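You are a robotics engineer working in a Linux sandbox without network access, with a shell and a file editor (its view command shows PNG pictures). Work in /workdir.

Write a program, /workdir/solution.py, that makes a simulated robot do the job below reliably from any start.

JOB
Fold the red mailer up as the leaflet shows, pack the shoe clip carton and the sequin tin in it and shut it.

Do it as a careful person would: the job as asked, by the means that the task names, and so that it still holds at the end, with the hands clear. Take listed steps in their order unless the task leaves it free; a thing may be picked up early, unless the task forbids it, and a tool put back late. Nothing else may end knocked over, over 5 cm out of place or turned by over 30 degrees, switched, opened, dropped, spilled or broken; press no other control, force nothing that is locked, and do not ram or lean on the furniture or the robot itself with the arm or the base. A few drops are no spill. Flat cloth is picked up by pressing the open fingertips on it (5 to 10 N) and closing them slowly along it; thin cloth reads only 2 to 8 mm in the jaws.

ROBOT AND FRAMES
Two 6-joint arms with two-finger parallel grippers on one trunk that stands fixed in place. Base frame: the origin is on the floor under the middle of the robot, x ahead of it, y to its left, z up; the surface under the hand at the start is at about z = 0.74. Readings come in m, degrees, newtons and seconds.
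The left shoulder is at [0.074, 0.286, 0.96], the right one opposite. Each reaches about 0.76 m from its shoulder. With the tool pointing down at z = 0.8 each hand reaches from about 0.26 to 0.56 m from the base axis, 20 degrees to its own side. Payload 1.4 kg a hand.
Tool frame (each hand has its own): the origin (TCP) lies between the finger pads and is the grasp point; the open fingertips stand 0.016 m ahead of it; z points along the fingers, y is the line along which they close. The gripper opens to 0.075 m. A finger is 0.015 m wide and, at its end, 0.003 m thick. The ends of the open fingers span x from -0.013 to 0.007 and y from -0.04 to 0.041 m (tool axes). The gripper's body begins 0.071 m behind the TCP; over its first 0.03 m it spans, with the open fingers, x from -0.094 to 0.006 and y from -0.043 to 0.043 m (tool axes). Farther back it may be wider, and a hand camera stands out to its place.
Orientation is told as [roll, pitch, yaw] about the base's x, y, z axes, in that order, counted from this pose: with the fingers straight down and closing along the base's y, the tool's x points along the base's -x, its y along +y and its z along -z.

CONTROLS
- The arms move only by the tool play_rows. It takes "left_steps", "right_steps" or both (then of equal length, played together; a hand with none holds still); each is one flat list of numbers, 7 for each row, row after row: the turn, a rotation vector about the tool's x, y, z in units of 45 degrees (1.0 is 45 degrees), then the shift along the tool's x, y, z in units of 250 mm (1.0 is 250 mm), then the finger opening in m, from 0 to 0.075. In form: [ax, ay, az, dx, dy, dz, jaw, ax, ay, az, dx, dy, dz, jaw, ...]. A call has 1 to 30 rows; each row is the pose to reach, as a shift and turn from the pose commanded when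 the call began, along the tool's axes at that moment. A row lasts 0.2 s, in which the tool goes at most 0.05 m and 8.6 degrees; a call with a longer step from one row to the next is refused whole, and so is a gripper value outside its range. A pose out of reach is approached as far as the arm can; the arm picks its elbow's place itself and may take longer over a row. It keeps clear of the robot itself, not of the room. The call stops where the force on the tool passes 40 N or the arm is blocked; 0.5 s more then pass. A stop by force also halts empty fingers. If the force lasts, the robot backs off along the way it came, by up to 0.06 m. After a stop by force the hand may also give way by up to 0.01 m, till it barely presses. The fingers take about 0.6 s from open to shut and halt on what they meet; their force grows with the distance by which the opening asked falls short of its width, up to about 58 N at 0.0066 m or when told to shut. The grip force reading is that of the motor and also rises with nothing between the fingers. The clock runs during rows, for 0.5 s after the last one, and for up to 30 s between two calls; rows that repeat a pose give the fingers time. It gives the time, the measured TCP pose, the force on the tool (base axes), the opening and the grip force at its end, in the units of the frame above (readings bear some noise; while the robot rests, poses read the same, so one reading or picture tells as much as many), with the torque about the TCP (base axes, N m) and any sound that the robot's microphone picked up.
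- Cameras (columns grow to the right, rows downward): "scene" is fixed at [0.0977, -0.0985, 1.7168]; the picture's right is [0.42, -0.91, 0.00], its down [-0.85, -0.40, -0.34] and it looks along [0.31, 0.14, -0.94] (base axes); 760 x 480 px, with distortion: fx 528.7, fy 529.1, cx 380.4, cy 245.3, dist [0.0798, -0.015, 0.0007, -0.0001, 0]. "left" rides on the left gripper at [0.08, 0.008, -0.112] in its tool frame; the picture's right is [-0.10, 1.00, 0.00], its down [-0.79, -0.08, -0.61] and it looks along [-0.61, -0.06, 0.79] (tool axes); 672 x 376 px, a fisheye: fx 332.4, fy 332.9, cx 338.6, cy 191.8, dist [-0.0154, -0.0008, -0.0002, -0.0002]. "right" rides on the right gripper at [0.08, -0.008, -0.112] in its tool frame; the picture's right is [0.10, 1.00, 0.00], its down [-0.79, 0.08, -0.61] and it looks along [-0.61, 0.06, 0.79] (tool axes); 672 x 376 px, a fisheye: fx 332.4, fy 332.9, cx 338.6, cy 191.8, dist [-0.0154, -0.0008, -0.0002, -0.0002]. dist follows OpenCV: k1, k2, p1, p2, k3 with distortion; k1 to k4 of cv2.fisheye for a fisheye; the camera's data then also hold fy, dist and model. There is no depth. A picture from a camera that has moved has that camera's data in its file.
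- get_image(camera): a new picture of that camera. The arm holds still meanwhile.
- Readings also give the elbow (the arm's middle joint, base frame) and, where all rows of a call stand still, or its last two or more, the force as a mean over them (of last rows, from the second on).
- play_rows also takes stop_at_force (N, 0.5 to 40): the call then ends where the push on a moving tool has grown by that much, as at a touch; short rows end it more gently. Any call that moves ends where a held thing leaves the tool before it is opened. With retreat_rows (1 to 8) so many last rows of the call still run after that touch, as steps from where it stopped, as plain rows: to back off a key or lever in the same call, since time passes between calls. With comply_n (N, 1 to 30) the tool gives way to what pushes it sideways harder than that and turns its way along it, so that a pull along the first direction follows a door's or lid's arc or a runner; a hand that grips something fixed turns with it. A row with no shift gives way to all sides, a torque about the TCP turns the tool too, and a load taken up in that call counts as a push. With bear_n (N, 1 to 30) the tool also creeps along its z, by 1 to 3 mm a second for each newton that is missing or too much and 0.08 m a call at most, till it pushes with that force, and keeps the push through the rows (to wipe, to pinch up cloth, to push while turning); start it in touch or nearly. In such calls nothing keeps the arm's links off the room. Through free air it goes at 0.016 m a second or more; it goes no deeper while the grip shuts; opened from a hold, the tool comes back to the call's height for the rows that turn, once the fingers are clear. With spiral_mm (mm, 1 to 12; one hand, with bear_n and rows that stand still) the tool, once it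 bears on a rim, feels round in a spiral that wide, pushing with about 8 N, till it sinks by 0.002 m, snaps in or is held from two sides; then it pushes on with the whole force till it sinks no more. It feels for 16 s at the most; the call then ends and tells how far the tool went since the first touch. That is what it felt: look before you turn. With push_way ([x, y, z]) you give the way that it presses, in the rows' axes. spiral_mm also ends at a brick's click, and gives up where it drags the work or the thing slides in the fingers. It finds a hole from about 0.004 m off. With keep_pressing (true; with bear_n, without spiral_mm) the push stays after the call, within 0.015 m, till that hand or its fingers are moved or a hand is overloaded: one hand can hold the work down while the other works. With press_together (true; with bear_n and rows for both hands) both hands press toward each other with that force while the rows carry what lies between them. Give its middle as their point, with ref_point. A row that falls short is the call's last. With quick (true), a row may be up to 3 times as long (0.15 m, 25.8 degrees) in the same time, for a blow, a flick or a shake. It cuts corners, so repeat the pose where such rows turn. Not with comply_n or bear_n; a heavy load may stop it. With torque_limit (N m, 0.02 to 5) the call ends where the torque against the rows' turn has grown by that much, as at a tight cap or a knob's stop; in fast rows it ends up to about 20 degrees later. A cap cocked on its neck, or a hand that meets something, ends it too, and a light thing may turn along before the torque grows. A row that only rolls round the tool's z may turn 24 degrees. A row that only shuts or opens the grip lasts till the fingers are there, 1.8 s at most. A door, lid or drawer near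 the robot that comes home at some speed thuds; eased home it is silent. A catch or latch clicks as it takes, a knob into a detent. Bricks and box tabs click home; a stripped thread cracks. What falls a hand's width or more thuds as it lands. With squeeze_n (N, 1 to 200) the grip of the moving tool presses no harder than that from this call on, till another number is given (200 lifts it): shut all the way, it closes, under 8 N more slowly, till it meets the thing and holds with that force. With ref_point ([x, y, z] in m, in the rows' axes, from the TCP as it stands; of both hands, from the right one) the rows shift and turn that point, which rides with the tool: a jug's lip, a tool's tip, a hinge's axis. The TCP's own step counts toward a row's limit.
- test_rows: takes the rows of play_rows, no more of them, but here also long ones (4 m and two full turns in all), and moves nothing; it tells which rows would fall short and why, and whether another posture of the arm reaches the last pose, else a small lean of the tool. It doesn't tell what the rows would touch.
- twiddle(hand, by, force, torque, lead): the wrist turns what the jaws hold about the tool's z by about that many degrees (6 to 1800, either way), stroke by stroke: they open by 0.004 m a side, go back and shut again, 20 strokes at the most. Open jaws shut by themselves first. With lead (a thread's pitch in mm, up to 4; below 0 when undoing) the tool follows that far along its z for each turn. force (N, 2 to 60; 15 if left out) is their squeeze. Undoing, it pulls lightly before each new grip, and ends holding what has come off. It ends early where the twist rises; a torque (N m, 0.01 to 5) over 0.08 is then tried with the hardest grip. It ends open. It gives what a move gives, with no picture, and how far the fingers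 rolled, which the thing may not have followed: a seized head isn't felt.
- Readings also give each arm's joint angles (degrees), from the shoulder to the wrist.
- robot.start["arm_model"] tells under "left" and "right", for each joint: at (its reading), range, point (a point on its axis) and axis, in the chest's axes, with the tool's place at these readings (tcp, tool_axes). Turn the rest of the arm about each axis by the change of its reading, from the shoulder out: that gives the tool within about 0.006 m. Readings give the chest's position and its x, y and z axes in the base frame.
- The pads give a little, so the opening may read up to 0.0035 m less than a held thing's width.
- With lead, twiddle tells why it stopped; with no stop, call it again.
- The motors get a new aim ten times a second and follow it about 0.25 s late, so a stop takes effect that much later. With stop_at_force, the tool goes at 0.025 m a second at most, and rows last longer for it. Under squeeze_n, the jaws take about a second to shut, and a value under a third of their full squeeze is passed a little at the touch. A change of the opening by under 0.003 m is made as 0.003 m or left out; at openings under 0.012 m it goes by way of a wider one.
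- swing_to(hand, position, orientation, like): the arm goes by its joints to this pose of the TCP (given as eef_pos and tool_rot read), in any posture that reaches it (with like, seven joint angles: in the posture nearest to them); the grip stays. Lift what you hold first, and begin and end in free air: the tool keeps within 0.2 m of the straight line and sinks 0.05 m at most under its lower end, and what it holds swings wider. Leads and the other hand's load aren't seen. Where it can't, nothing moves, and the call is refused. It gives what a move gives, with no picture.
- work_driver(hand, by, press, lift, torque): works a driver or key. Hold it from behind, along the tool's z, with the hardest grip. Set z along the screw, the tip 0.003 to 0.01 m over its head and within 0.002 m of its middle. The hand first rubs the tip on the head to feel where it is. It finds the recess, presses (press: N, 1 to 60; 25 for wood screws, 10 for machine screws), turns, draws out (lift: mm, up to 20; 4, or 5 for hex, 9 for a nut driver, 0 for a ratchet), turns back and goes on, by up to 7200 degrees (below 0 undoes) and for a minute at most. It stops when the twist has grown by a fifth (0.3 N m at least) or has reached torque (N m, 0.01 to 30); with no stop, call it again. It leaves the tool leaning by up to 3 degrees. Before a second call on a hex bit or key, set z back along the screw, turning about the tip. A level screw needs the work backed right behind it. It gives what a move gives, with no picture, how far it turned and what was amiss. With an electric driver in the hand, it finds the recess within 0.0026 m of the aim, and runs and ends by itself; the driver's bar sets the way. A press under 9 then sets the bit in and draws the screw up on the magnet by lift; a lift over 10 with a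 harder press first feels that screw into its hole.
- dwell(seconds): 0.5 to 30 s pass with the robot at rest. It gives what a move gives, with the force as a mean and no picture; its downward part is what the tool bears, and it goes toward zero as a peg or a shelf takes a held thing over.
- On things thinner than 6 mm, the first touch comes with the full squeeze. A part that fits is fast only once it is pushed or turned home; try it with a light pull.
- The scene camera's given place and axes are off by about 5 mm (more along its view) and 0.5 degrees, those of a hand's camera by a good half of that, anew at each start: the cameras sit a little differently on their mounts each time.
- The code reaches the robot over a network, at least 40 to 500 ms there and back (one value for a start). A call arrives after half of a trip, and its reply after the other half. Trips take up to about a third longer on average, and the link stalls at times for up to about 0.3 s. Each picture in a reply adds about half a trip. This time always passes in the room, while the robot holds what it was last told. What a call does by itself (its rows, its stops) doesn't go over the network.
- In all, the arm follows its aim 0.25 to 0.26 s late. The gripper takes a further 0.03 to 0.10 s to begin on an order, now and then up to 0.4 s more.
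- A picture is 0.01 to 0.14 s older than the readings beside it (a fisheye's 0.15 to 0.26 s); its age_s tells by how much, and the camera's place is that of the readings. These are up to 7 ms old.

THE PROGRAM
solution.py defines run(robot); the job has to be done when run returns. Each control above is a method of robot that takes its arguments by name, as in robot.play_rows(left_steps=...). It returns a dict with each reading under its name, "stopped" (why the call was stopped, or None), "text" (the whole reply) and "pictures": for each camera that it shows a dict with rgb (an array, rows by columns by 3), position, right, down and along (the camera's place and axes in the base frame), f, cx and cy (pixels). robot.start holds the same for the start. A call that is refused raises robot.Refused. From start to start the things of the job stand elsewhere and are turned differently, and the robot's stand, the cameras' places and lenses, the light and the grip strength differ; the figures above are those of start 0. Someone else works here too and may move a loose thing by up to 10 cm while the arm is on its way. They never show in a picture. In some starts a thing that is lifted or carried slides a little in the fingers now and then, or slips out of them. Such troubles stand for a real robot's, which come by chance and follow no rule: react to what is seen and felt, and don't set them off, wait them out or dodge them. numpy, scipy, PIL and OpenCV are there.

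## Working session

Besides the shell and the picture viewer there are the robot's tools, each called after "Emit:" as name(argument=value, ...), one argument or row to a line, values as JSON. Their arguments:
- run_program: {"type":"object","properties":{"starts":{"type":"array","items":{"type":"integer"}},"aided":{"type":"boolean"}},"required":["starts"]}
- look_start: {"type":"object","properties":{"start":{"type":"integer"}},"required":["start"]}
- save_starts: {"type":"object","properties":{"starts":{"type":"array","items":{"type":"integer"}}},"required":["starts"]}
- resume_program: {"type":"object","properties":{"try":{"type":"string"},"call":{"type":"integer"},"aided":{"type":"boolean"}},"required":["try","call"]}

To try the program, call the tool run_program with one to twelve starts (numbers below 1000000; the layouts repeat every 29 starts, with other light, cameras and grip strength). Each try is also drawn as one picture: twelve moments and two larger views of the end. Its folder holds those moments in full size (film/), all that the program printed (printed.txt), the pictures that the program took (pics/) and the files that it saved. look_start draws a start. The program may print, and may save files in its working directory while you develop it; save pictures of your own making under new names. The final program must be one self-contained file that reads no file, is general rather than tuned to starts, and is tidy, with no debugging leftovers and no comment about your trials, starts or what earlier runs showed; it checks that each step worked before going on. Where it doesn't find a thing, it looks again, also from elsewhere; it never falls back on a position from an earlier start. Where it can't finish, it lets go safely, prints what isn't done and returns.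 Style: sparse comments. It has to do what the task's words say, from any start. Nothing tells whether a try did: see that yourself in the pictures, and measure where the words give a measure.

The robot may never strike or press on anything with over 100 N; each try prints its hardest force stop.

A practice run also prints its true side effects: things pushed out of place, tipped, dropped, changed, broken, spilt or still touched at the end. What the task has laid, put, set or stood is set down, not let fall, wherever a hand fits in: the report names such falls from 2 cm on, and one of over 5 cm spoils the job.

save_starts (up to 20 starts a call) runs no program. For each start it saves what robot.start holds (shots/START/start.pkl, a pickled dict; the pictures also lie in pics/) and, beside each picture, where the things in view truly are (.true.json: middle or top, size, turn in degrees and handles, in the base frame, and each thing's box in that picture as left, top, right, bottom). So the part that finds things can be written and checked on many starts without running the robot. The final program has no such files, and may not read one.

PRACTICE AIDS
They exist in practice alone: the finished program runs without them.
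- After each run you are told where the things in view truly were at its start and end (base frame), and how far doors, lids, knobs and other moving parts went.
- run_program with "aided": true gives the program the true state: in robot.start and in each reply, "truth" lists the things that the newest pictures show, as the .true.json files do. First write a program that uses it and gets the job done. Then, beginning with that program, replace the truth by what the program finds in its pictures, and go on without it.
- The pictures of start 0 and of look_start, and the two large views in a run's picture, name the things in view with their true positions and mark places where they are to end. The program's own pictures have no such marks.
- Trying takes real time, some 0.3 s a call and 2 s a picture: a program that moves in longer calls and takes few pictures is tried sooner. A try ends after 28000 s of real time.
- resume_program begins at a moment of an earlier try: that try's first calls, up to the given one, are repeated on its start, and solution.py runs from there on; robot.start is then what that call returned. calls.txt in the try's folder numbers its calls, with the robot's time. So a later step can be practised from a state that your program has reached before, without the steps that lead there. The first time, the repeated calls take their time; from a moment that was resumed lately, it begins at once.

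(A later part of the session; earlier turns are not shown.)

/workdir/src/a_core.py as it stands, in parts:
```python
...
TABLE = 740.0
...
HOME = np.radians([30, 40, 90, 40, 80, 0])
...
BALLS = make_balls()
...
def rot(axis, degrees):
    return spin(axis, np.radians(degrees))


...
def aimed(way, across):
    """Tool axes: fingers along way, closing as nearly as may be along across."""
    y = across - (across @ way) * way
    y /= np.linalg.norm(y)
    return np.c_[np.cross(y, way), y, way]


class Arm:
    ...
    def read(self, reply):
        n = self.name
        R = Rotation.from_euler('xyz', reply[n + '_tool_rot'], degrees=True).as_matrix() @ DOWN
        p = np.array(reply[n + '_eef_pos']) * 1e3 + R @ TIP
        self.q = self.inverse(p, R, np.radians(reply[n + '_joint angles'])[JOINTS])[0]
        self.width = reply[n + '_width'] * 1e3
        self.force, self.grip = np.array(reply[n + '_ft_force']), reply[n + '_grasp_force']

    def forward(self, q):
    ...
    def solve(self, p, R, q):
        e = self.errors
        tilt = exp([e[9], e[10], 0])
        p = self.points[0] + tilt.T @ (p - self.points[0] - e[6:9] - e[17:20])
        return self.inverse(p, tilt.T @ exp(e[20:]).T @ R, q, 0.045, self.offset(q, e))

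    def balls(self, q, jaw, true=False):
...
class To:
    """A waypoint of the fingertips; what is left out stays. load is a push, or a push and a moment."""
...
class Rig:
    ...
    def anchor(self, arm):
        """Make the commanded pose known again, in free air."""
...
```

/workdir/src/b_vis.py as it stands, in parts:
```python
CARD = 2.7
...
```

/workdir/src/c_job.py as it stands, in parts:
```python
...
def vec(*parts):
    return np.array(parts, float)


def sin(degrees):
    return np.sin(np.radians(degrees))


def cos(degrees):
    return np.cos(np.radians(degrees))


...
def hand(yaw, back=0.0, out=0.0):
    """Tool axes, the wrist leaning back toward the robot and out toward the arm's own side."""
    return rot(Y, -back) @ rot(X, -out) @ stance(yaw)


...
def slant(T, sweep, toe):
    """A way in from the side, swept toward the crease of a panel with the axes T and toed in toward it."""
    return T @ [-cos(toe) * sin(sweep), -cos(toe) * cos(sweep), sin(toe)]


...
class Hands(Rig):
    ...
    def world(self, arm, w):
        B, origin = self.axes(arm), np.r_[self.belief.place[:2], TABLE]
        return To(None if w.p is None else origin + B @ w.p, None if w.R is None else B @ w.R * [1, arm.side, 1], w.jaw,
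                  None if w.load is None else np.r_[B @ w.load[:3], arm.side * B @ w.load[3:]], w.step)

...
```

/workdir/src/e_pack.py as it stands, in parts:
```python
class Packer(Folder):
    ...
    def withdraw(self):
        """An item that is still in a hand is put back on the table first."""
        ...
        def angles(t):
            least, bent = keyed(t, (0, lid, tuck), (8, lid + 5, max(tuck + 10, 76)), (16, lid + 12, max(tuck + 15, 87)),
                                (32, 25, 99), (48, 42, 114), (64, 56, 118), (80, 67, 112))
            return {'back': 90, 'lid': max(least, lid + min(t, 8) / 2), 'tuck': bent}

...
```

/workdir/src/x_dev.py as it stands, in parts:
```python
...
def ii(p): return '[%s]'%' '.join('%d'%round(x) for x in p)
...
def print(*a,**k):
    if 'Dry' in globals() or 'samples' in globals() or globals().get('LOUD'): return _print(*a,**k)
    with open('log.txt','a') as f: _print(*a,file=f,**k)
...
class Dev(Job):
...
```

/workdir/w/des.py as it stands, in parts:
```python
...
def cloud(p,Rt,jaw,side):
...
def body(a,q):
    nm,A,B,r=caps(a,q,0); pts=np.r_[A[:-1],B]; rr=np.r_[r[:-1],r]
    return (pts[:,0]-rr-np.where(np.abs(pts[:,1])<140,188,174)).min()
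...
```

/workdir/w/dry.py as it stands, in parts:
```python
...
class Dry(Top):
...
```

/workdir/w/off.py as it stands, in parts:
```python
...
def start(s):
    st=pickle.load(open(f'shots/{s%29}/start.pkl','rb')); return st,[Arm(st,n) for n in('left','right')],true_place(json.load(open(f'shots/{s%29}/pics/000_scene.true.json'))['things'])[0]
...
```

```bash
cd /workdir && sed -n '/raising/,$p' runs/076_start26/log.txt | cut -c1-200 | head -50; echo; sed -n '/raising/,$p' runs/076_start21/log.txt | cut -c1-170
```

```text
== #88 t149 raising the front and back walls
#89 prise l[-13 110 56]e[-1 0 -1] |  left hand out of reach, approached as far as the arm can: row 3 (row 3: the arm would meet the other arm; short by 0.007 m and 1.0
#89 DEMAND prise: a move was cut short s allow a turn about the tool's z of: [70.0, 0.0]
chest position: [-0.0, 0.0001, 0.96]
chest axes: [[1.0, 0.0, 0.0], [0.0, 1.0, 0.0], [0.0, 0.0, 1.0]]
Backing off: a move was cut short.
#90 withdraw l[-14 109 58]e[1 0 1] |  left hand out of reach, approached as far as the arm can: row 5 (row 5: the arm would meet the other arm; short by 0.008 m and 1.0
#97 inspect see0.96 t1  off[-0.1  2.  -0.2]  |  
#100 prise see0.83 t0  off[-0.5  2.2 -0.1]  |  
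#105 prise l[-72 40 7]e[-7 -4 0] w60.7 | fr11 
#106 prise l[-71 40 10]e[3 -10 3] w30.0 | fr0 box[400 -6 20 0] 
#106 DEMAND prise: the edge slipped from under the finger 
Backing off: the edge slipped from under the finger.
#107 withdraw l[-59 31 65]e[3 -18 52] |  
#109 park l[86 256 135]e[-1 -13 49] |  
#112 inspect see0.96 t1  off[-0.6  1.4 -0.2]  |  
#113 prise l[-74 40 46]e[3 -18 50] |  
#114 prise l[-74 40 31]e[4 -22 53] |  
#115 prise see0.97 t0  off[-0.9  0.9  0. ]  |  
#116 prise l[-74 40 8]e[5 -22 52] |  
#117 prise l[-74 40 8]e[2 -18 43] |  
#118 prise l[-74 40 8]e[8 -16 38] |  
#119 prise l[-74 40 8]e[8 -14 37] |  
#121 prise l[-72 40 1]e[-3 -4 3] w41.1 |  box[410 -6 21 0] 
#122 prise l[-72 40 6]e[0 -4 1] w10.4 |  box[407 -7 21 0] 
#122 DEMAND prise: the edge slipped from under the finger 
Backing off: the edge slipped from under the finger.
#123 withdraw l[-66 37 59]e[3 -19 51] |  box[405 -7 21 0] 
#124 park r[-97 241 135]e[-4 0 -9] |  
#125 park l[84 257 135]e[-1 -12 48] |  
#128 inspect see0.96 t1  off[-0.4  1.9 -0.3]  |  
#129 prise l[-74 40 46]e[4 -23 49] |  
#130 prise l[-74 40 31]e[4 -20 50] |  
#131 prise see0.98 t0  off[-0.9  1.5 -0.1]  |  
#132 prise l[-74 40 8]e[5 -21 49] |  
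#133 prise l[-74 40 8]e[2 -17 43] |  
#134 prise l[-74 40 8]e[7 -14 39] |  
#135 prise l[-74 40 8]e[8 -15 38] |  
#137 prise l[-72 40 1]e[-3 -3 4] w42.2 |  box[418 -7 22 0] 
#138 prise l[-72 40 6]e[0 -3 1] w14.4 |  box[416 -7 22 0] 
#138 DEMAND prise: the edge slipped from under the finger 
Backing off: the edge slipped from under the finger.
#139 withdraw l[-66 38 59]e[4 -19 53] |  box[413 -8 22 0] 
#141 park l[84 258 135]e[-2 -11 48] |  
#144 inspect see0.97 t1  off[-0.7  1.7 -0.1]  |  
#144 DEMAND repeat: it did not work in 4 tries 
FAILED it did not work in 4 tries
== #144 t262 end [413 -8 22] [0 0 0 0 0 0 0 0 0 0 0 0 0 0 0 0]

== #107 t151 raising the front and back walls
#108 prise l[-35 91 52]e[-1 0 -1] |  left hand out of reach, approached as far as the arm can: row 4 (row 4: the arm would meet the other arm; short by 0.011 m and 1.0
#108 DEMAND prise: a move was cut short ow a turn about the tool's z of: [80.0, 0.0]
chest position: [-0.0002, 0.0003, 0.9599]
chest axes: [[1.0, 0.0, 0.0], [0.0, 1.0, 0.0], [0.0, 0.0, 1.0]]
Backing off: a move was cut short.
#109 withdraw l[-36 92 55]e[1 0 1] |  left hand out of reach, approached as far as the arm can: row 5 (row 5: the arm would meet the other arm; short by 0.009 m and 1.0
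#116 inspect see0.92 t1  off[-3.8 -5.4  0.6]  |  
#119 prise see0.79 t1  off[-5.2 -6.1  0.7]  |  
#123 prise l[-72 40 7]e[-4 0 1] w65.8 | fr13 
#124 prise l[-71 40 11]e[-4 0 -1] w45.5 | fr0 
#125 prise l[-70 40 12]e[6 -1 -6] w3.8 |  box[391 4 15 1] 
#125 DEMAND prise: the edge slipped from under the finger 
Backing off: the edge slipped from under the finger.
#126 withdraw l[-49 39 56]e[0 0 -1] |  box[394 5 15 0] 
#131 inspect see0.91 t1  off[-4.2 -5.1  0.3]  |  
#134 prise see0.78 t1  off[-5.7 -5.5  0.3]  |  
#141 prise l[-72 40 7]e[-6 0 1] w61.2 | fr14 
#142 prise l[-71 40 10]e[-8 0 2] w55.6 | fr20 
#143 prise l[-70 40 13]e[-7 1 3] w55.6 | fr27 
#144 prise l[-69 40 16]e[-7 1 3] w54.9 | fr35 
#145 prise l[-67 40 18]e[-6 2 4] w54.2 | fr42 
#147 let_go l[-53 40 49]e[3 -2 0] | fr19 
#151 front_wall see0.85 t0  off[-4.1 -5.4  0.4]  |  
#154 front_wall r[-72 45 38]e[8 -2 6] | fr48 
#155 front_wall r[-60 45 51]e[9 -3 4] | fr64 
#156 front_wall r[-39 48 60]e[0 -3 0] | fr77 
#157 front_wall r[-20 54 58]e[5 -3 4] | fr108 
#158 front_wall r[-3 54 51]e[31 9 18] | fr62 
#159 front_wall r[7 54 42]e[28 11 9] |  
#160 front_wall r[11 54 36]e[17 14 -8] |  
#168 inspect see0.95 t1  off[-2.8 -5.5  0.5]  |  
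#170 hold l[12 15 3]e[-1 1 0] | fr61 
#172 front_wall see0.93 t0  off[-2.8 -6.5  0.6]  |  
#175 front_wall r[-39 48 60]e[11 -1 7] | fr95 
#176 front_wall r[-20 54 58]e[11 -3 9] | fr115 
#177 front_wall r[-3 54 51]e[10 1 6] | fr134 
#178 front_wall r[7 54 42]e[6 -2 10] | fr142 lfe-12 rfe-12 
#179 front_wall r[11 54 36]e[4 -4 11] | fr147 lfe-27 rfe-27 
#180 wait | fr152 lfe-46 rfe-46 
#181 front_wall r[-42 47 59]e[-1 1 0] | fr87 lfe-20 rfe-20 
#182 front_wall r[-55 83 91]e[-1 1 0] l[12 16 23]e[4 -3 4] |  box[396 6 15 0] 
#187 inspect see0.88 t1  off[-3.6 -5.6  0.5] lfe+19 rfe+19 WRONG |  
#192 prise see0.82 t0  off[-3.2 -6.5  0.6]  |  
#198 prise r[73 92 4]e[3 0 1] w69.3 |  box[398 6 15 0] 
#199 prise r[73 92 9]e[2 0 2] w68.3 | ba9 rbe4 
#200 back_wall l[158 51 41]e[0 1 -1] | rbe7 ro3 box[398 6 15 3] 
#201 let_go r[70 101 42]e[1 -2 0] | ba2 rbe1 
#203 hold r[6 62 3]e[-5 0 4] w19.2 | ba10 lw7 box[399 6 15 0] 
#204 back_wall l[145 47 61]e[-6 -3 -2] | ba13 lw10 rbe4 ro6 box[401 6 15 5] 
#205 back_wall l[117 45 88]e[-6 0 -6] | ba32 lid2 lw13 
#206 back_wall l[72 51 108]e[-2 1 0] | ba64 lid5 lw5 rbe-0 ro1 box[401 7 15 0] 
#207 back_wall l[34 57 111]e[2 2 -3] | ba78 lid3 lw1 box[398 7 17 0] 
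#208 back_wall l[128 45 80]e[-1 1 -3] | ba41 
#209 back_wall r[6 62 23]e[2 -2 3] | ba38 lid1 
#213 back_wall see0.88 t1  off[-2.2 -6.4  0.7]  |  
#214 back_wall l[68 52 108]e[-1 -1 4] | ba58 lid3 lw4 rt3 ri2 box[398 5 17 7] 
#215 back_wall l[34 57 111]e[0 -1 1] | ba75 lw2 
#216 back_wall l[1 60 105]e[-2 4 -6] | ba96 box[393 4 19 4] 
#217 back_wall l[-25 62 89]e[-4 7 -7] | rt0 box[388 2 20 1] 
#218 back_wall l[76 50 107]e[-2 1 -3] | ba56 ri0 
#219 back_wall l[71 136 135]e[7 0 1] | lid1 
#221 back_wall l[139 120 100]e[-2 0 -1] | ba50 
#223 back_wall l[66 50 88]e[-1 1 -1] | ba78 
#224 back_wall l[38 45 67]e[-5 2 -4] | ba103 
#225 back_wall l[24 42 47]e[-3 6 -7] | ba120 box[385 1 21 0] 
#226 back_wall l[16 41 39]e[-2 5 -8] | ba135 
#228 wait | lbe-2 rbe-2 
#229 back_wall l[88 53 90]e[0 1 0] | ba75 ro-0 
#235 inspect see0.96 t1  off[-2.7 -5.5  0.8]  |  
== #235 t400 turning the ears in
#242 carry r[-55 38 47]e[-2 1 1] w2.8 | fr85 ba73 box[433 4 0 1] 
#245 ears see0.96 t0  off[-3.  -4.2  0.7]  |  
#248 ear l[49 116 30]e[-7 -4 1] | fr88 ba85 lbe34 
#249 ear l[31 111 28]e[5 1 4] | ba94 lbe38 box[433 4 -1 3] 
#250 ear l[22 90 30]e[2 4 -2] | fr86 ba83 lbe83 box[433 4 -1 0] 
#251 ear l[28 72 32]e[0 -2 3] | ba67 lbe117 
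#252 ear l[37 59 30]e[2 -1 2] | ba63 lbe138 
#254 ear l[12 135 39]e[2 0 1] | lbe77 
#256 ears see0.97 t0  off[-3.9 -4.8  0.6]  |  
#259 ear l[-42 115 30]e[5 -6 6] | lfe40 box[436 4 -2 0] 
#260 ear l[-28 107 28]e[4 0 1] | lfe58 
#261 ear l[-19 90 27]e[1 2 -1] | lfe86 
#262 ear l[-20 74 26]e[2 0 1] | lfe118 
#263 ear l[-30 61 26]e[-1 1 0] | lfe148 
#264 wait | lfe150 
#265 ear l[-20 133 41]e[2 2 0] | lfe84 
#272 inspect see0.96 t2  off[-3.3 -5.5  1. ]  |  
#277 grip_front l[-54 38 46]e[2 -1 2] w2.4 |  box[438 4 -2 0] 
#279 carry l[-54 38 47]e[1 0 1] w2.8 |  box[437 6 -1 1] 
#282 ears see0.94 t1  off[-3. -5.  1.]  |  
#285 ear r[51 116 31]e[-6 -4 2] | ba89 rbe26 
#286 ear r[31 111 29]e[5 -5 8] | ba93 rbe46 
#287 ear r[24 90 32]e[-3 -1 -4] | ba77 rbe91 
#288 ear r[34 72 35]e[1 -6 4] | ba65 rbe124 
#289 ear r[42 59 31]e[1 -2 0] | ba61 rbe142 
#291 ear r[13 135 40]e[4 1 3] | rbe80 
#293 ears see0.96 t0  off[-4.5 -5.5  0.3]  |  
#296 ear r[-43 115 30]e[4 -4 5] | rfe34 
#297 ear r[-28 107 28]e[0 0 0] | rfe55 
#298 ear r[-19 90 27]e[-1 0 -2] | rfe88 
#299 ear r[-20 74 26]e[-3 -1 -1] | rfe123 
#300 ear r[-30 61 26]e[-3 1 -2] | rfe149 
#302 ear r[-20 133 41]e[0 0 -2] | rfe84 
#309 inspect see0.97 t2  off[-2.6 -5.1  0.8]  |  
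== #309 t555 end [438 6 0] [86 61 0 0 84 77 0 0 0 1 84 80 0 0 0 1]
```

```bash
cd /workdir && sed -n '/raising/,$p' runs/076_start12/log.txt | grep -v '^chest' | cut -c1-150 | head -75; echo; sed -n '104,108p' runs/076_start26/calls.txt | cut -c1-400
```

```text
== #122 t190 raising the front and back walls
#123 prise l[-35 87 53]e[-1 0 -1] |  left hand out of reach, approached as far as the arm can: row 4 (row 4: the arm would meet the other arm; short b
#123 DEMAND prise: a move was cut short ow a turn about the tool's z of: [80.0, 0.0]
Backing off: a move was cut short.
#124 withdraw l[-37 86 56]e[1 0 1] |  left hand out of reach, approached as far as the arm can: row 5 (row 5: the arm would meet the other arm; short 
#131 inspect see0.95 t1  off[-5.3  4.9  0.1]  |  
#134 prise see0.87 t0  off[-6.3  4.6  0.1]  |  
#141 prise l[-72 40 7]e[-8 -1 2] w60.0 | fr11 
#142 prise l[-71 40 10]e[-9 -1 2] w54.8 | fr17 
#143 prise l[-70 40 13]e[-8 -1 4] w54.6 | fr24 
#144 prise l[-69 40 16]e[-7 -1 4] w54.6 | fr30 
#145 prise l[-67 40 18]e[-7 0 4] w54.4 | fr37 
#147 let_go l[-53 40 49]e[-3 3 4] MISS7 | fr16 box[404 -5 16 0] 
#151 front_wall see0.76 t1  off[-7.5  5.9 -0.1]  |  
#156 front_wall r[-72 45 38]e[0 0 4] | fr38 
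#157 front_wall r[-60 45 51]e[8 -2 4] | fr63 
#158 front_wall r[-39 48 60]e[-7 -4 -2] | fr68 
#159 front_wall r[-20 54 58]e[-3 -8 3] | fr99 
#160 front_wall r[-3 54 51]e[4 1 4] | fr130 
#161 front_wall r[7 54 42]e[3 4 6] | fr142 lfe-13 rfe-13 
#162 front_wall r[11 54 36]e[2 0 8] | fr147 lfe-27 rfe-27 
#163 wait | fr155 lfe-57 rfe-57 
#164 front_wall r[-42 47 59]e[-2 0 -2] | fr88 lfe-26 rfe-26 
#170 inspect see0.87 t1  off[-5.2  4.9  0.3] lfe+27 rfe+24 WRONG |  
#175 prise see0.84 t0  off[-6.   5.3  0.2]  |  
#181 prise r[73 92 4]e[4 2 1] w66.6 |  box[406 -5 16 0] 
#182 prise r[73 92 8]e[10 3 1] w51.6 | ba9 rbe5 
#183 back_wall l[158 51 41]e[-1 3 -3] | lw2 ro2 box[406 -5 16 2] 
#184 let_go r[70 101 41]e[3 -2 2] | ba0 rbe1 box[397 2 12 4] 
#186 hold r[6 62 3]e[-5 1 3] | ba6 lbe3 lw5 box[399 2 12 2] 
#187 back_wall l[145 47 61]e[-6 -4 4] | fr91 ba10 lbe1 lw8 rbe7 ro8 box[399 1 12 8] 
#188 back_wall l[117 45 88]e[-1 2 -6] | ba20 lid11 lw14 
#189 back_wall l[72 51 108]e[-1 2 -2] | fr88 ba59 lid6 lw9 rbe-1 ro3 box[399 2 12 3] 
#190 back_wall l[34 57 111]e[3 4 -4] | ba72 lid4 tu-3 lw3 box[394 0 15 3] 
#191 back_wall l[128 45 80]e[-1 2 -3] | ba38 lid2 ro1 box[393 0 15 0] 
#192 back_wall r[6 62 23]e[1 -2 1] | ba36 
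#196 back_wall see0.93 t1  off[-4.8  4.1  0.3]  |  
#197 back_wall l[117 45 88]e[4 0 1] |  box[392 -1 16 4] 
#198 back_wall l[68 52 108]e[-5 -1 1] | ba58 lid4 ro3 rt2 ri2 box[391 -2 16 7] 
#199 back_wall l[34 57 111]e[-4 3 -3] | ba68 box[380 -4 19 7] 
#200 back_wall l[1 60 105]e[0 4 -5] | ba80 box[372 -5 21 6] 
#201 back_wall l[-25 62 89]e[2 3 -1] | ba94 lw-2 rbe-3 ri0 box[368 -5 22 5] 
#202 back_wall l[76 50 107]e[-1 2 -4] | ba43 lid1 tu-1 lw2 rbe1 ri3 box[368 -6 23 9] 
#203 back_wall l[71 136 135]e[4 1 2] | ro-0 rt-0 ri0 box[367 -5 23 0] 
#205 back_wall l[139 120 100]e[-1 -3 -1] | ba40 
#206 back_wall l[119 58 76]e[-2 0 -2] | ba42 
#207 back_wall l[66 50 88]e[0 1 1] | ba67 
#208 back_wall l[38 45 67]e[-8 3 -8] | ba73 box[353 -9 27 0] 
#209 back_wall l[24 42 47]e[-15 9 -14] | ba78 lid3 box[345 -12 29 0] 
#210 back_wall l[16 41 39]e[-19 15 -20] | ba75 box[335 -16 32 0] 
#211 back_wall l[13 41 35]e[-25 19 -22] | ba73 box[327 -20 34 0] 
#213 back_wall l[88 53 90]e[2 1 -2] | ba44 lid1 
#214 back_wall l[104 126 121]e[1 3 -1] r[9 196 23]e[0 -2 0] | ba41 
#219 inspect see0.92 t1  off[-5.2  4.4 -0. ]  |  
#220 back_wall l[107 102 100]e[-3 2 -4] |  box[300 -68 51 7] 
#221 back_wall l[124 44 83]e[1 -2 3] |  box[309 -99 38 3] 
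#223 hold r[0 190 3]e[1 1 3] |  box[309 -99 38 0] 
#225 back_wall see0.82 t1  off[-4.7  3.7  0.4]  |  
#225 DEMAND back_wall: the mailer has moved 
Backing off: the mailer has moved.
#227 withdraw r[50 161 53]e[2 -2 0] MISS4 |  
#232 inspect see0.89 t1  off[-5.   3.7  0.2]  |  
#233 back_wall l[112 102 92]e[-1 0 -1] |  box[287 -145 54 6] left hand out of reach, approached as far as the arm can: row 25 (row 25: the arm would m
#233 DEMAND back_wall: a move was cut short ow a turn about the tool's z of: [140.0, -10.0]
Backing off: a move was cut short.
#234 withdraw l[110 102 91]e[1 0 1] MISS10 |  left hand out of reach, approached as far as the arm can: row 6 (row 6: the arm would meet the robot's b
#236 park l[291 230 135]e[0 0 1] w9.2 |  box[291 -150 50 0] 
#240 inspect see0.85 t1  off[-4.9  4.1  0.5]  |  
#241 back_wall l[153 70 61]e[-1 0 -1] |  box[215 -199 41 48] left hand out of reach, approached as far as the arm can: row 21 (row 21: the arm would m
#241 DEMAND back_wall: a move was cut short ow a turn about the tool's z of: [120.0, -60.0]
Backing off: a move was cut short.
#242 withdraw l[155 68 63]e[-1 0 1] |  box[161 -479 -62 39] left hand out of reach, approached as far as the arm can: row 5 (row 5: the arm would meet
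#248 inspect see0.00 t2 NOFIT off[125.1 333.1 112.5]  WRONG |  
#248 DEMAND repeat: it did not work in 4 tries 
FAILED it did not work in 4 tries

104 184.2 s play_rows
105 186.1 s play_rows
106 188.2 s play_rows
107 191.6 s play_rows
108 193.1 s play_rows
```

```bash
cd /workdir && sed -n '/raising/,$p' runs/076_start0/log.txt | grep -v '^chest' | cut -c1-170 | head -75
```

```text
== #87 t124 raising the front and back walls
#88 prise l[-36 81 54]e[-1 0 -1] |  left hand out of reach, approached as far as the arm can: row 5 (row 5: the arm would meet the other arm; short by 0.004 m and 0.0
#88 DEMAND prise: a move was cut short ow a turn about the tool's z of: [90.0, 0.0]
Backing off: a move was cut short.
#89 withdraw l[-38 81 55]e[1 0 1] |  left hand out of reach, approached as far as the arm can: row 5 (row 5: the arm would meet the other arm; short by 0.007 m and 1.0
#91 withdraw r[-81 118 106]e[0 1 1] |  right hand out of reach, approached as far as the arm can: row 10 (row 10: the arm would meet the other arm; short by 0.005 m and 
#97 inspect see0.97 t1  off[ 3.6  1.2 -0.7]  |  
#100 prise see0.86 t0  off[ 3.1  0.9 -0.7]  |  
#104 prise l[-72 40 7]e[-6 0 0] w61.9 | fr11 
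#105 prise l[-71 40 10]e[-8 0 0] w55.7 | fr16 
#106 prise l[-70 40 13]e[-8 0 1] w55.7 | fr23 
#107 prise l[-69 40 16]e[-7 1 2] w54.7 | fr31 
#108 prise l[-67 40 18]e[-7 1 3] w54.7 | fr37 
#110 let_go l[-53 40 49]e[1 -2 -2] | fr16 box[389 -9 19 0] 
#114 front_wall see0.81 t0  off[ 1.7  2.8 -0.6]  |  
#119 front_wall r[-79 45 27]e[-2 0 0] | fr22 
#120 front_wall r[-72 45 38]e[4 0 5] | fr44 
#121 front_wall r[-60 45 51]e[8 -1 4] | fr63 
#122 front_wall r[-39 48 60]e[-7 -2 -3] | fr68 
#123 front_wall r[-20 54 58]e[-6 -8 2] | fr94 
#124 front_wall r[-3 54 51]e[-1 -3 2] | fr126 
#125 front_wall r[7 54 42]e[-5 -1 2] | fr139 lfe-7 rfe-7 
#126 front_wall r[11 54 36]e[-9 -4 2] | fr144 lfe-18 rfe-18 
#127 wait | fr146 lfe-26 rfe-26 
#128 front_wall r[-42 47 59]e[-2 1 0] | fr84 lfe-10 rfe-10 
#134 inspect see0.93 t1  off[ 4.5  1.9 -0.4] lfe+8 |  
#139 prise see0.86 t0  off[ 4.5  2.4 -0.5] lfe+8 |  
#145 prise r[73 92 4]e[2 3 2] w66.0 |  box[391 -8 19 0] 
#146 prise r[73 92 8]e[4 2 2] w60.0 | ba9 rbe6 
#147 back_wall l[158 51 41]e[-1 3 -4] | lw2 ro2 box[392 -8 19 2] 
#148 let_go r[70 101 41]e[-1 1 0] | ba-0 rbe1 ro0 box[385 -17 16 6] 
#149 hold r[5 62 25]e[0 0 0] w36.5 |  box[373 -8 12 3] 
#150 hold r[6 62 3]e[-4 1 5] | ba8 lw9 box[376 -7 12 0] 
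#151 back_wall l[145 47 61]e[-6 -3 1] | ba11 lw12 rbe4 ro6 box[376 -7 12 5] 
#152 back_wall l[117 45 88]e[-3 0 -2] | ba26 lid4 lw16 
#153 back_wall l[72 51 108]e[2 3 -3] | ba53 lid7 lw13 rbe-0 ro3 box[376 -7 12 2] 
#154 back_wall l[34 57 111]e[9 2 -1] | ba66 lid6 tu-3 lw10 box[371 -11 16 2] 
#155 back_wall l[49 59 107]e[1 1 -1] | ba61 lw5 ro1 box[369 -12 18 0] stopped in row 3 (right hand): the force on the tool passed its limit at 40 N (the readings are from
#155 DEMAND back_wall: a move was cut short  row 3 (right hand): the force on the tool passed its limit at 40 N (the readings are from after the stop); the commanded pose
Backing off: a move was cut short.
#157 withdraw r[1 84 53]e[0 -1 -1] | ba35 lid2 box[353 -38 27 11] 
#159 park l[83 259 135]e[-1 -1 1] w23.0 | ba28 box[355 -34 30 28] 
#163 inspect see0.57 t3  off[-1.1 -1.5 -0.1] ba-29 lfe+7 WRONG |  
#166 back_wall l[142 47 66]e[2 -1 2] | tu-1 
#168 hold r[0 190 3]e[1 2 9] | rt-2 box[355 -35 31 26] 
#170 back_wall see0.52 t2  off[-0.   3.3 -1.7] ba-26 lfe+7 rt+4 WRONG |  
#181 back_wall l[38 45 67]e[-11 5 -5] |  
#182 back_wall l[24 42 47]e[-16 17 -17] |  
#183 back_wall l[16 41 39]e[-14 15 -10] |  
#184 back_wall l[13 41 35]e[-12 15 -7] | lo4 box[354 -36 31 24] 
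#186 back_wall l[88 53 90]e[0 -1 0] | lid0 lo1 
#187 back_wall l[104 126 121]e[-2 1 -1] r[-1 193 23]e[3 0 2] |  box[356 -34 31 28] 
#192 inspect see0.55 t3  off[ 0.1  0.3 -0.9] ba-28 lfe+7 WRONG |  
#197 hold r[0 190 3]e[1 1 9] |  box[356 -35 31 25] 
#199 back_wall see0.00 t2 NOFIT off[ 0.1  1.3 -0.9] lfe+7 rt+4 WRONG |  
#204 back_wall l[-25 62 89]e[-9 6 -8] |  
#210 back_wall l[38 45 67]e[-10 6 -6] |  
#211 back_wall l[24 42 47]e[-14 14 -14] |  
#212 back_wall l[16 41 39]e[-13 12 -10] |  
#213 back_wall l[13 41 35]e[-10 12 -7] | lo3 
#215 back_wall l[88 53 90]e[1 0 0] | lo1 
#216 back_wall l[104 126 121]e[2 0 1] r[1 189 23]e[3 0 1] |  box[358 -34 31 27] 
#221 inspect see0.53 t3  off[ 0.3  0.8 -0.2] ba-27 lfe+7 WRONG |  
#226 hold r[0 190 3]e[0 1 9] | ba26 box[357 -35 33 17] 
#228 back_wall see0.00 t2 NOFIT off[ 1.3  1.8 -2.2] lfe+7 WRONG |  
#233 back_wall l[-25 62 89]e[-7 7 -10] |  
#235 back_wall l[71 136 135]e[4 -2 4] |  box[356 -37 33 16] 
#239 back_wall l[38 45 67]e[-10 5 -5] |  
#240 back_wall l[24 42 47]e[-13 15 -16] |  
#241 back_wall l[16 41 39]e[-18 23 -16] |  
#242 back_wall l[13 41 35]e[-15 23 -13] | lo3 
#244 back_wall l[88 53 90]e[0 1 -3] | lo1 
#245 back_wall l[104 126 121]e[1 0 -1] r[-5 190 23]e[3 1 1] |  box[361 -34 33 27] 
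#250 inspect see0.55 t3  off[ 1.1  1.3 -0.4] ba-27 lfe+7 WRONG |  
#250 DEMAND repeat: it did not work in 4 tries 
```

```bash
cd /workdir && cat > w/d31.py <<'EOF'
exec(open('w/dry.py').read())
def bend(t,sweep,r=104,v=70,toe=0):
    T=rot(Y,-t); W=T@rot(X,-toe); R=aimed(slant(T,sweep,-toe*0) if not toe else W@[-sin(sweep),-cos(sweep),0],-W[:,2]); return To(vec(51.5,v,CARD/2)+T@[r,0,0],R,0)
for place in (394,0,17),(405,0,8),(420,0,0):
  for sw in 10,20,30:
    g=Dry(place,fr=85); out=[]; q=HOME
    for t in 40,55,70,90,110,130,143:
        g.belief.angles[1]=t; w=g.world(L,bend(t,sw)); q,m=L.solve(w.p,w.R,q)
        mar=np.degrees(np.minimum(q-L.limits[:,0],L.limits[:,1]-q)); wr=L.forward(q)[3]; c=cloud(w.p,w.R,0,1)
        out.append('%d:%s J%d=%.0f b%.0f z%.0f'%(t,'M%.0f'%m if m>1 else '',mar.argmin()+1,mar.min(),body(L,q),L.balls(q,0,True)[BALLS[:,5]>6][:,2].min()-TABLE))
    print(place,sw,' | '.join(out))
EOF
python w/d31.py
```

```text
(394, 0, 17) 10 40: J5=11 b180 z24 | 55: J5=15 b148 z34 | 70: J5=19 b108 z42 | 90: J4=17 b51 z48 | 110:M3 J4=3 b-0 z51 | 130:M18 J4=3 b-29 z63 | 143:M29 J4=3 b-39 z69
(394, 0, 17) 20 40: J5=11 b235 z41 | 55: J5=17 b193 z56 | 70: J5=23 b137 z67 | 90: J3=33 b63 z75 | 110: J3=17 b-3 z71 | 130:M9 J4=3 b-43 z73 | 143:M23 J4=3 b-54 z82
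(394, 0, 17) 30 40: J5=17 b255 z58 | 55: J5=23 b238 z79 | 70: J5=30 b169 z94 | 90: J3=40 b79 z103 | 110: J3=21 b3 z97 | 130: J4=4 b-52 z80 | 143:M15 J4=3 b-67 z81
(405, 0, 8) 10 40: J5=6 b256 z24 | 55: J5=9 b215 z34 | 70: J5=12 b168 z42 | 90: J5=17 b103 z48 | 110: J4=14 b42 z46 | 130:M8 J4=3 b1 z49 | 143:M18 J4=3 b-11 z52
(405, 0, 8) 20 40: J5=11 b285 z40 | 55: J5=14 b273 z56 | 70: J5=19 b206 z67 | 90: J5=25 b118 z75 | 110: J3=27 b41 z71 | 130:M2 J4=3 b-17 z62 | 143:M16 J4=3 b-29 z69
(405, 0, 8) 30 40:M8 J4=3 b313 z20 | 55: J5=22 b288 z79 | 70: J5=27 b234 z94 | 90: J5=35 b132 z103 | 110: J3=30 b43 z97 | 130: J3=12 b-25 z80 | 143:M12 J4=3 b-43 z78
(420, 0, 0) 10 40:M1 J5=5 b310 z23 | 55: J5=6 b305 z34 | 70: J5=8 b247 z42 | 90: J5=11 b166 z48 | 110: J5=14 b94 z46 | 130: J4=6 b36 z39 | 143:M7 J4=3 b18 z39
(420, 0, 0) 20 40:M16 J4=3 b307 z39 | 55: J4=11 b320 z56 | 70: J5=17 b281 z68 | 90: J5=20 b181 z75 | 110: J5=25 b93 z71 | 130: J4=18 b23 z59 | 143:M7 J4=3 b-1 z55
(420, 0, 0) 30 40:M24 J4=15 b309 z60 | 55:M7 J4=3 b321 z37 | 70: J5=26 b283 z94 | 90: J5=31 b189 z103 | 110: J5=37 b90 z97 | 130: J3=21 b12 z80 | 143:M5 J4=3 b-18 z70
```

```bash
cd /workdir && cat > w/d32.py <<'EOF'
exec(open('w/dry.py').read())
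def bend(t,sweep,toe,r=112,v=84):
    T=rot(Y,-t); W=T@rot(X,-toe); R=aimed(W@[-sin(sweep),-cos(sweep),0],-W[:,2]); return To(vec(51.5,77.2,CARD/2)+T@[r,0,0]+W@[0,v-77.2,0],R,0)
g=Dry((394,0,17),fr=85)
def score(w,q):
    w=g.world(L,w); q,m=L.solve(w.p,w.R,q)
    mar=np.degrees(np.minimum(q-L.limits[:,0],L.limits[:,1]-q)).min(); wr=L.forward(q)[3]
    ext=np.linalg.norm(wr[2]-wr[1])+np.linalg.norm(wr[3]-wr[2])-np.linalg.norm(wr[3]-wr[1])
    P=L.balls(q,0,True); z=(P[:,2]-BALLS[:,5]).min()-TABLE
    return min(mar-m,body(L,q),z,ext/3),q
for place in (394,0,17),(410,0,12),(420,0,8),(432,0,0),(432,0,8),(432,-40,0),(432,40,0),(450,0,5),(410,-40,5):
  for sw in 5,15,25:
    g.belief.place[:]=place; out=[]; q=HOME
    for t in 45,60,90,120,130,140:
        S=[score(bend(t,sw,toe),HOME)[0] for toe in(-25,-12,0,12,25)]; out.append('%d:%s'%(t,ii(np.clip(S,-9,99))))
    print(place,sw,' '.join(out))
EOF
python w/d32.py
```

```text
(394, 0, 17) 5 45:[40 24 8 -9 -9] 60:[24 21 15 -9 -9] 90:[-9 -4 2 9 1] 120:[-9 -9 -9 -1 17] 130:[-9 -9 -9 -9 23] 140:[-9 -9 -9 -9 -8]
(394, 0, 17) 15 45:[38 23 11 -1 -9] 60:[41 29 16 5 -9] 90:[-9 18 28 17 13] 120:[-9 -9 -9 -7 29] 130:[-9 -9 -9 -9 5] 140:[-9 -9 -9 -9 -9]
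(394, 0, 17) 25 45:[38 25 15 2 -9] 60:[45 32 21 14 -6] 90:[7 27 35 27 23] 120:[-9 -9 -9 -9 29] 130:[-9 -9 -9 -9 -8] 140:[-9 -9 -9 -9 -9]
(410, 0, 12) 5 45:[36 21 8 -9 -9] 60:[33 24 10 -9 -9] 90:[-6 0 13 5 -6] 120:[-9 -9 -5 15 8] 130:[-9 -9 -9 11 12] 140:[-9 -9 -9 -9 14]
(410, 0, 12) 15 45:[35 21 9 -9 -9] 60:[40 25 13 6 -9] 90:[17 29 23 14 5] 120:[-9 -9 -7 25 22] 130:[-9 -9 -9 -2 24] 140:[-9 -9 -9 -9 8]
(410, 0, 12) 25 45:[36 24 12 -7 -9] 60:[42 29 20 12 -9] 90:[28 36 31 25 19] 120:[-9 -9 -9 23 30] 130:[-9 -9 -9 -9 26] 140:[-9 -9 -9 -9 -9]
(420, 0, 8) 5 45:[33 18 5 -9 -9] 60:[36 21 7 -9 -9] 90:[-2 5 12 3 -9] 120:[-9 -9 -1 11 -3] 130:[-9 -9 -6 15 -1] 140:[-9 -9 -9 16 1]
(420, 0, 8) 15 45:[33 19 9 -9 -9] 60:[37 23 12 -2 -9] 90:[22 31 19 13 -2] 120:[-9 -7 17 23 11] 130:[-9 -9 -7 24 13] 140:[-9 -9 -9 -5 15]
(420, 0, 8) 25 45:[26 15 0 -9 -9] 60:[40 28 19 -9 -9] 90:[34 38 29 23 10] 120:[-9 -9 13 32 22] 130:[-9 -9 -9 12 23] 140:[-9 -9 -9 -9 12]
(432, 0, 0) 5 45:[28 13 1 -9 -9] 60:[29 15 3 -9 -9] 90:[4 17 5 -4 -9] 120:[-9 -9 8 0 -9] 130:[-9 -9 4 0 -9] 140:[-9 -9 -1 1 -9]
(432, 0, 0) 15 45:[23 9 -9 -9 -9] 60:[32 19 7 -9 -9] 90:[33 23 15 10 -9] 120:[-9 1 19 17 -7] 130:[-9 -9 20 17 -5] 140:[-9 -9 1 17 -4]
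(432, 0, 0) 25 45:[7 -1 -4 -9 -9] 60:[31 17 0 -9 -9] 90:[43 32 25 22 -3] 120:[-3 19 32 27 5] 130:[-9 -2 22 27 6] 140:[-9 -9 -8 22 7]
(432, 0, 8) 5 45:[33 18 5 -9 -9] 60:[36 20 7 -9 -9] 90:[-1 7 12 3 -9] 120:[-9 -9 0 11 -3] 130:[-9 -9 -5 14 -1] 140:[-9 -9 -9 18 0]
(432, 0, 8) 15 45:[33 19 9 -9 -9] 60:[37 23 12 -6 -9] 90:[24 31 19 13 -2] 120:[-9 -6 19 23 10] 130:[-9 -9 2 26 12] 140:[-9 -9 -9 7 13]
(432, 0, 8) 25 45:[22 11 2 -9 -9] 60:[40 28 17 -3 -9] 90:[37 38 28 23 10] 120:[-9 -3 24 35 21] 130:[-9 -9 -7 24 22] 140:[-9 -9 -9 -9 22]
(432, -40, 0) 5 45:[31 17 4 -9 -9] 60:[34 19 6 -9 -9] 90:[4 16 10 3 -9] 120:[-9 -9 7 10 -8] 130:[-9 -9 0 12 -6] 140:[-9 -9 -5 15 -5]
(432, -40, 0) 15 45:[23 12 -5 -9 -9] 60:[35 21 11 -9 -9] 90:[31 28 18 13 -5] 120:[-9 0 26 21 3] 130:[-9 -9 12 24 5] 140:[-9 -9 -2 28 6]
(432, -40, 0) 25 45:[7 1 0 -9 -9] 60:[30 18 1 -2 -9] 90:[47 36 27 23 4] 120:[-3 17 34 33 15] 130:[-9 -2 23 34 16] 140:[-9 -9 1 25 17]
(432, 40, 0) 5 45:[25 11 -2 -9 -9] 60:[25 11 2 -9 -9] 90:[6 11 3 -9 -9] 120:[-9 -7 3 -9 -9] 130:[-9 -9 3 -9 -9] 140:[-9 -9 3 -9 -9]
(432, 40, 0) 15 45:[21 4 -2 -9 -9] 60:[29 17 1 -9 -9] 90:[31 19 13 -2 -9] 120:[-9 4 14 0 -9] 130:[-9 -6 15 0 -9] 140:[-9 -9 8 0 -9]
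(432, 40, 0) 25 45:[6 -9 -9 -9 -9] 60:[30 14 -2 -9 -9] 90:[38 28 23 10 -9] 120:[-4 20 26 14 -5] 130:[-9 -9 22 14 -4] 140:[-9 -9 -9 14 -4]
(450, 0, 5) 5 45:[30 16 3 -9 -9] 60:[33 18 5 -9 -9] 90:[3 14 9 3 -9] 120:[-9 -9 6 9 -9] 130:[-9 -9 0 12 -8] 140:[-9 -9 -5 14 -7]
(450, 0, 5) 15 45:[26 15 1 -9 -9] 60:[35 21 11 -9 -9] 90:[30 27 17 13 -6] 120:[-9 -1 25 20 1] 130:[-9 -9 11 24 3] 140:[-9 -9 -2 27 5]
(450, 0, 5) 25 45:[10 0 -9 -9 -9] 60:[34 21 4 -9 -9] 90:[44 35 27 23 4] 120:[-4 15 31 33 14] 130:[-9 -3 20 31 15] 140:[-9 -9 -5 19 16]
(410, -40, 5) 5 45:[35 20 8 -9 -9] 60:[39 23 10 -5 -9] 90:[-2 6 16 4 -7] 120:[-9 -9 -1 14 3] 130:[-9 -9 -7 18 7] 140:[-9 -9 -9 17 9]
(410, -40, 5) 15 45:[34 20 9 -9 -9] 60:[39 25 13 2 -9] 90:[22 34 22 14 2] 120:[-9 -6 15 26 18] 130:[-9 -9 0 26 20] 140:[-9 -9 -9 2 20]
(410, -40, 5) 25 45:[24 14 0 -6 -9] 60:[41 29 20 0 -9] 90:[37 41 30 24 16] 120:[-9 -6 21 34 27] 130:[-9 -9 -9 18 28] 140:[-9 -9 -9 -9 18]
```

```bash
cd /workdir && cat > w/d32.py <<'EOF'
exec(open('w/dry.py').read())
def bend(t,lean,r=32,v=112):
    T=rot(Y,-t); return To(vec(51.5,v,CARD/2)+T@[r,0,0],hand(-90,t-90,lean),0)
g=Dry((394,0,17),fr=85)
def score(L,w,q):
    w=g.world(L,w); q,m=L.solve(w.p,w.R,q)
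    M=np.degrees(np.minimum(q-L.limits[:,0],L.limits[:,1]-q)); wr=L.forward(q)[3]
    P=L.balls(q,0,True); z=(P[:,2]-BALLS[:,5]).min()-TABLE
    return '%sJ%d=%.0f e%.0f b%.0f z%.0f'%('M%.0f '%m if m>1 else '',M.argmin()+1,M.min(),np.degrees(q[2]),min(99,body(L,q)),z)
for place,a in ((394,0,17),L),((394,0,17),R),((410,0,0),L),((432,0,0),L),((410,0,10),L):
  for lean in 44,50,56:
    g.belief.place[:]=place
    print(place,a.name[0],lean,' | '.join('%d: %s'%(t,score(a,bend(t,lean),HOME)) for t in(40,50,90,130,140,148)))
EOF
python w/d32.py
```

```text
(394, 0, 17) l 44 40: J4=20 e68 b99 z17 | 50: J5=33 e84 b99 z22 | 90: J3=42 e133 b95 z30 | 130: J4=12 e162 b-31 z21 | 140: M7 J4=3 e163 b-42 z18 | 148: M16 J4=3 e162 b-45 z16
(394, 0, 17) l 50 40: J5=25 e76 b99 z14 | 50: J5=28 e91 b99 z21 | 90: J3=39 e136 b85 z30 | 130: J4=3 e164 b-35 z20 | 140: M12 J4=3 e164 b-39 z19 | 148: M22 J4=3 e163 b-42 z17
(394, 0, 17) l 56 40: J5=20 e84 b99 z4 | 50: J5=23 e97 b99 z10 | 90: J3=35 e140 b75 z26 | 130: M5 J4=3 e163 b-31 z21 | 140: M17 J4=3 e164 b-35 z19 | 148: M26 J4=3 e164 b-38 z18
(394, 0, 17) r 44 40: M45 J4=3 e8 b99 z0 | 50: M30 J4=3 e28 b99 z20 | 90: J6=26 e84 b99 z30 | 130: J6=26 e137 b85 z21 | 140: J6=26 e144 b53 z16 | 148: J4=12 e147 b33 z12
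(394, 0, 17) r 50 40: M41 J4=3 e7 b99 z-1 | 50: M27 J4=3 e29 b99 z20 | 90: J6=22 e83 b99 z29 | 130: J6=22 e134 b98 z20 | 140: J6=22 e141 b66 z16 | 148: J4=17 e144 b45 z9
(394, 0, 17) r 56 40: M36 J4=3 e26 b99 z16 | 50: M25 J4=3 e29 b99 z20 | 90: J6=18 e81 b99 z26 | 130: J6=16 e130 b99 z17 | 140: J6=17 e137 b82 z12 | 148: J6=18 e140 b61 z6
(410, 0, 0) l 44 40: M21 J4=3 e32 b99 z16 | 50: M8 J4=3 e34 b99 z21 | 90: J5=46 e106 b99 z30 | 130: J3=26 e149 b31 z20 | 140: J4=8 e154 b4 z16 | 148: M8 J4=3 e155 b-2 z13
(410, 0, 0) l 50 40: M17 J4=3 e33 b99 z16 | 50: M41 J4=3 e37 b99 z23 | 90: J5=39 e108 b99 z30 | 130: J3=26 e149 b34 z20 | 140: J4=6 e153 b8 z16 | 148: M9 J4=3 e154 b4 z13
(410, 0, 0) l 56 40: M12 J4=3 e34 b99 z9 | 50: M18 J4=3 e37 b99 z10 | 90: J5=33 e109 b99 z26 | 130: J4=26 e147 b40 z17 | 140: J4=5 e151 b15 z12 | 148: M8 J4=3 e152 b11 z13
(432, 0, 0) l 44 40: M28 J4=3 e5 b99 z-1 | 50: M14 J4=3 e27 b99 z21 | 90: J5=45 e99 b99 z30 | 130: J3=31 e144 b52 z20 | 140: J4=13 e149 b25 z16 | 148: M5 J4=3 e151 b13 z13
(432, 0, 0) l 50 40: M22 J4=3 e25 b99 z16 | 50: M53 J4=3 e30 b99 z22 | 90: J5=39 e101 b99 z29 | 130: J3=31 e144 b56 z20 | 140: J4=11 e148 b30 z15 | 148: M5 J4=3 e149 b20 z12
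(432, 0, 0) l 56 40: M18 J4=3 e25 b99 z10 | 50: M50 J4=3 e32 b99 z14 | 90: J5=33 e102 b99 z26 | 130: J4=31 e142 b62 z17 | 140: J4=11 e147 b36 z12 | 148: M5 J4=3 e147 b27 z10
(410, 0, 10) l 44 40: M5 J4=3 e40 b99 z17 | 50: J4=17 e58 b99 z21 | 90: J5=49 e120 b99 z30 | 130: J3=19 e156 b-1 z20 | 140: M3 J4=3 e159 b-20 z17 | 148: M14 J4=3 e159 b-22 z15
(410, 0, 10) l 50 40: J4=3 e41 b99 z14 | 50: J4=24 e66 b99 z21 | 90: J5=43 e123 b99 z30 | 130: J4=14 e157 b-2 z20 | 140: M6 J4=3 e159 b-15 z17 | 148: M17 J4=3 e159 b-18 z15
(410, 0, 10) l 56 40: J4=11 e52 b99 z3 | 50: J5=25 e73 b99 z10 | 90: J5=37 e125 b99 z26 | 130: J4=8 e156 b-1 z17 | 140: M9 J4=3 e158 b-10 z17 | 148: M18 J4=3 e158 b-12 z15
```

```bash
cd /workdir && cat > w/d32.py <<'EOF'
exec(open('w/dry.py').read())
def bend(t,lean,ear,r=30,v=28):
    T=rot(Y,-t)@rot(X,ear); return To(vec(51.5,85,CARD/2)+T@[r,v,0],T@hand(-90,-90,lean) if 0 else T@rot(Y,90)@hand(-90,0,lean),0)
g=Dry((394,0,17),fr=85)
def score(L,w,q):
    w=g.world(L,w); q,m=L.solve(w.p,w.R,q)
    M=np.degrees(np.minimum(q-L.limits[:,0],L.limits[:,1]-q)); wr=L.forward(q)[3]
    P=L.balls(q,0,True); z=(P[:,2]-BALLS[:,5]).min()-TABLE
    return min(M.min()-m,body(L,q),z+6,np.degrees(q[2])-45)
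print(np.abs(bend(60,50,0).R-hand(-90,-30,50)).max())
for place,a in ((394,0,17),L),((405,0,12),L),((420,0,10),L),((432,0,0),L),((394,0,17),R):
  for lean in 48,56:
    g.belief.place[:]=place
    print(place,a.name[0],lean,' '.join('%d:%s'%(t,ii([np.clip(score(a,bend(t,lean,e),HOME),-9,99) for e in (30,15,0,-15,-25)])) for t in(35,45,55,120,130,140)))
EOF
python w/d32.py
```

```text
1.1102230246251565e-16
(394, 0, 17) l 48 35:[33 26 17 -9 -9] 45:[36 30 24 -7 -9] 55:[37 33 28 8 -9] 120:[-9 -9 -9 24 32] 130:[-9 -9 -9 -5 18] 140:[-9 -9 -9 -9 -9]
(394, 0, 17) l 56 35:[33 26 5 -9 -9] 45:[35 30 11 -9 -9] 55:[37 32 17 -9 -9] 120:[-9 -9 -9 24 33] 130:[-9 -9 -9 -4 24] 140:[-9 -9 -9 -9 -5]
(405, 0, 12) l 48 35:[33 20 -9 -9 -9] 45:[35 30 18 -9 -9] 55:[37 32 28 7 -9] 120:[-9 -9 15 31 30] 130:[-9 -9 -9 21 30] 140:[-9 -9 -9 -7 13]
(405, 0, 12) l 56 35:[33 26 4 -9 -9] 45:[35 30 11 -9 -9] 55:[37 32 17 -9 -9] 120:[-9 -9 13 32 25] 130:[-9 -9 -9 24 25] 140:[-9 -9 -9 -1 24]
(420, 0, 10) l 48 35:[22 4 -8 -9 -9] 45:[35 26 0 -9 -9] 55:[37 32 24 -9 -9] 120:[-9 5 27 33 27] 130:[-9 -8 9 28 27] 140:[-9 -9 -9 13 26]
(420, 0, 10) l 56 35:[33 23 -9 -9 -9] 45:[35 29 11 -9 -9] 55:[36 32 17 -9 -9] 120:[-9 0 25 32 21] 130:[-9 -9 9 30 22] 140:[-9 -9 -5 21 21]
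(432, 0, 0) l 48 35:[-9 -9 -9 -9 -9] 45:[10 -9 -9 -9 -9] 55:[32 13 -9 -9 -9] 120:[-2 20 28 24 12] 130:[-9 5 25 24 13] 140:[-9 -9 12 23 12]
(432, 0, 0) l 56 35:[3 -9 -9 -9 -9] 45:[27 2 -9 -9 -9] 55:[36 25 -9 -9 -9] 120:[-9 1 25 19 5] 130:[-9 -5 21 19 6] 140:[-9 -9 11 18 6]
(394, 0, 17) r 48 35:[-9 -9 -9 -9 -9] 45:[-9 -9 -9 -9 -9] 55:[12 -9 -9 -9 -9] 120:[-2 20 23 2 -9] 130:[-9 7 23 2 -9] 140:[-9 -4 21 2 -9]
(394, 0, 17) r 56 35:[-9 -9 -9 -9 -9] 45:[0 -9 -9 -9 -9] 55:[25 -9 -9 -9 -9] 120:[-9 1 16 -6 -9] 130:[-9 -9 16 -7 -9] 140:[-9 -9 16 -7 -9]
```

```bash
cd /workdir && cat > w/e50.py <<'EOF'
LOUD=1
def run(robot):
    f=lambda t:[l for l in t.split('\n') if 'chest' not in l and not l.startswith('right')]
    print(f(robot.start['text']))
    g=Dev(robot); g.withdraw(); print(f(g.robot.text)); a=g.L; print(a.forward(a.sent)[0],a.forward(a.q)[0])
    g.anchor(a); print(f(g.robot.text))
EOF
./mk w/e50.py 076_start26 106 2>&1; cat mk; ls runs/076_start26/state_106.pkl
```

```text
base64: 'runs/076_start26_*/state_106.pkl': No such file or directory
cat src/a_core.py src/b_vis.py src/c_job.py src/d_fold.py src/e_pack.py src/x_dev.py $1 > solution.py
[ -n "$2" ] && echo "STATE='$(base64 -w0 runs/$2_*/state_$3.pkl)'" >> solution.py
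python -m py_compile solution.py
runs/076_start26/state_106.pkl
```

```bash
cd /workdir && cat > mk <<'EOF'
cat src/a_core.py src/b_vis.py src/c_job.py src/d_fold.py src/e_pack.py src/x_dev.py $1 > solution.py
[ -n "$2" ] && echo "STATE='$(base64 -w0 runs/$2*/state_$3.pkl)'" >> solution.py
python -m py_compile solution.py
EOF
./mk w/e50.py 076_start26 106
```

```text
(no output)
```

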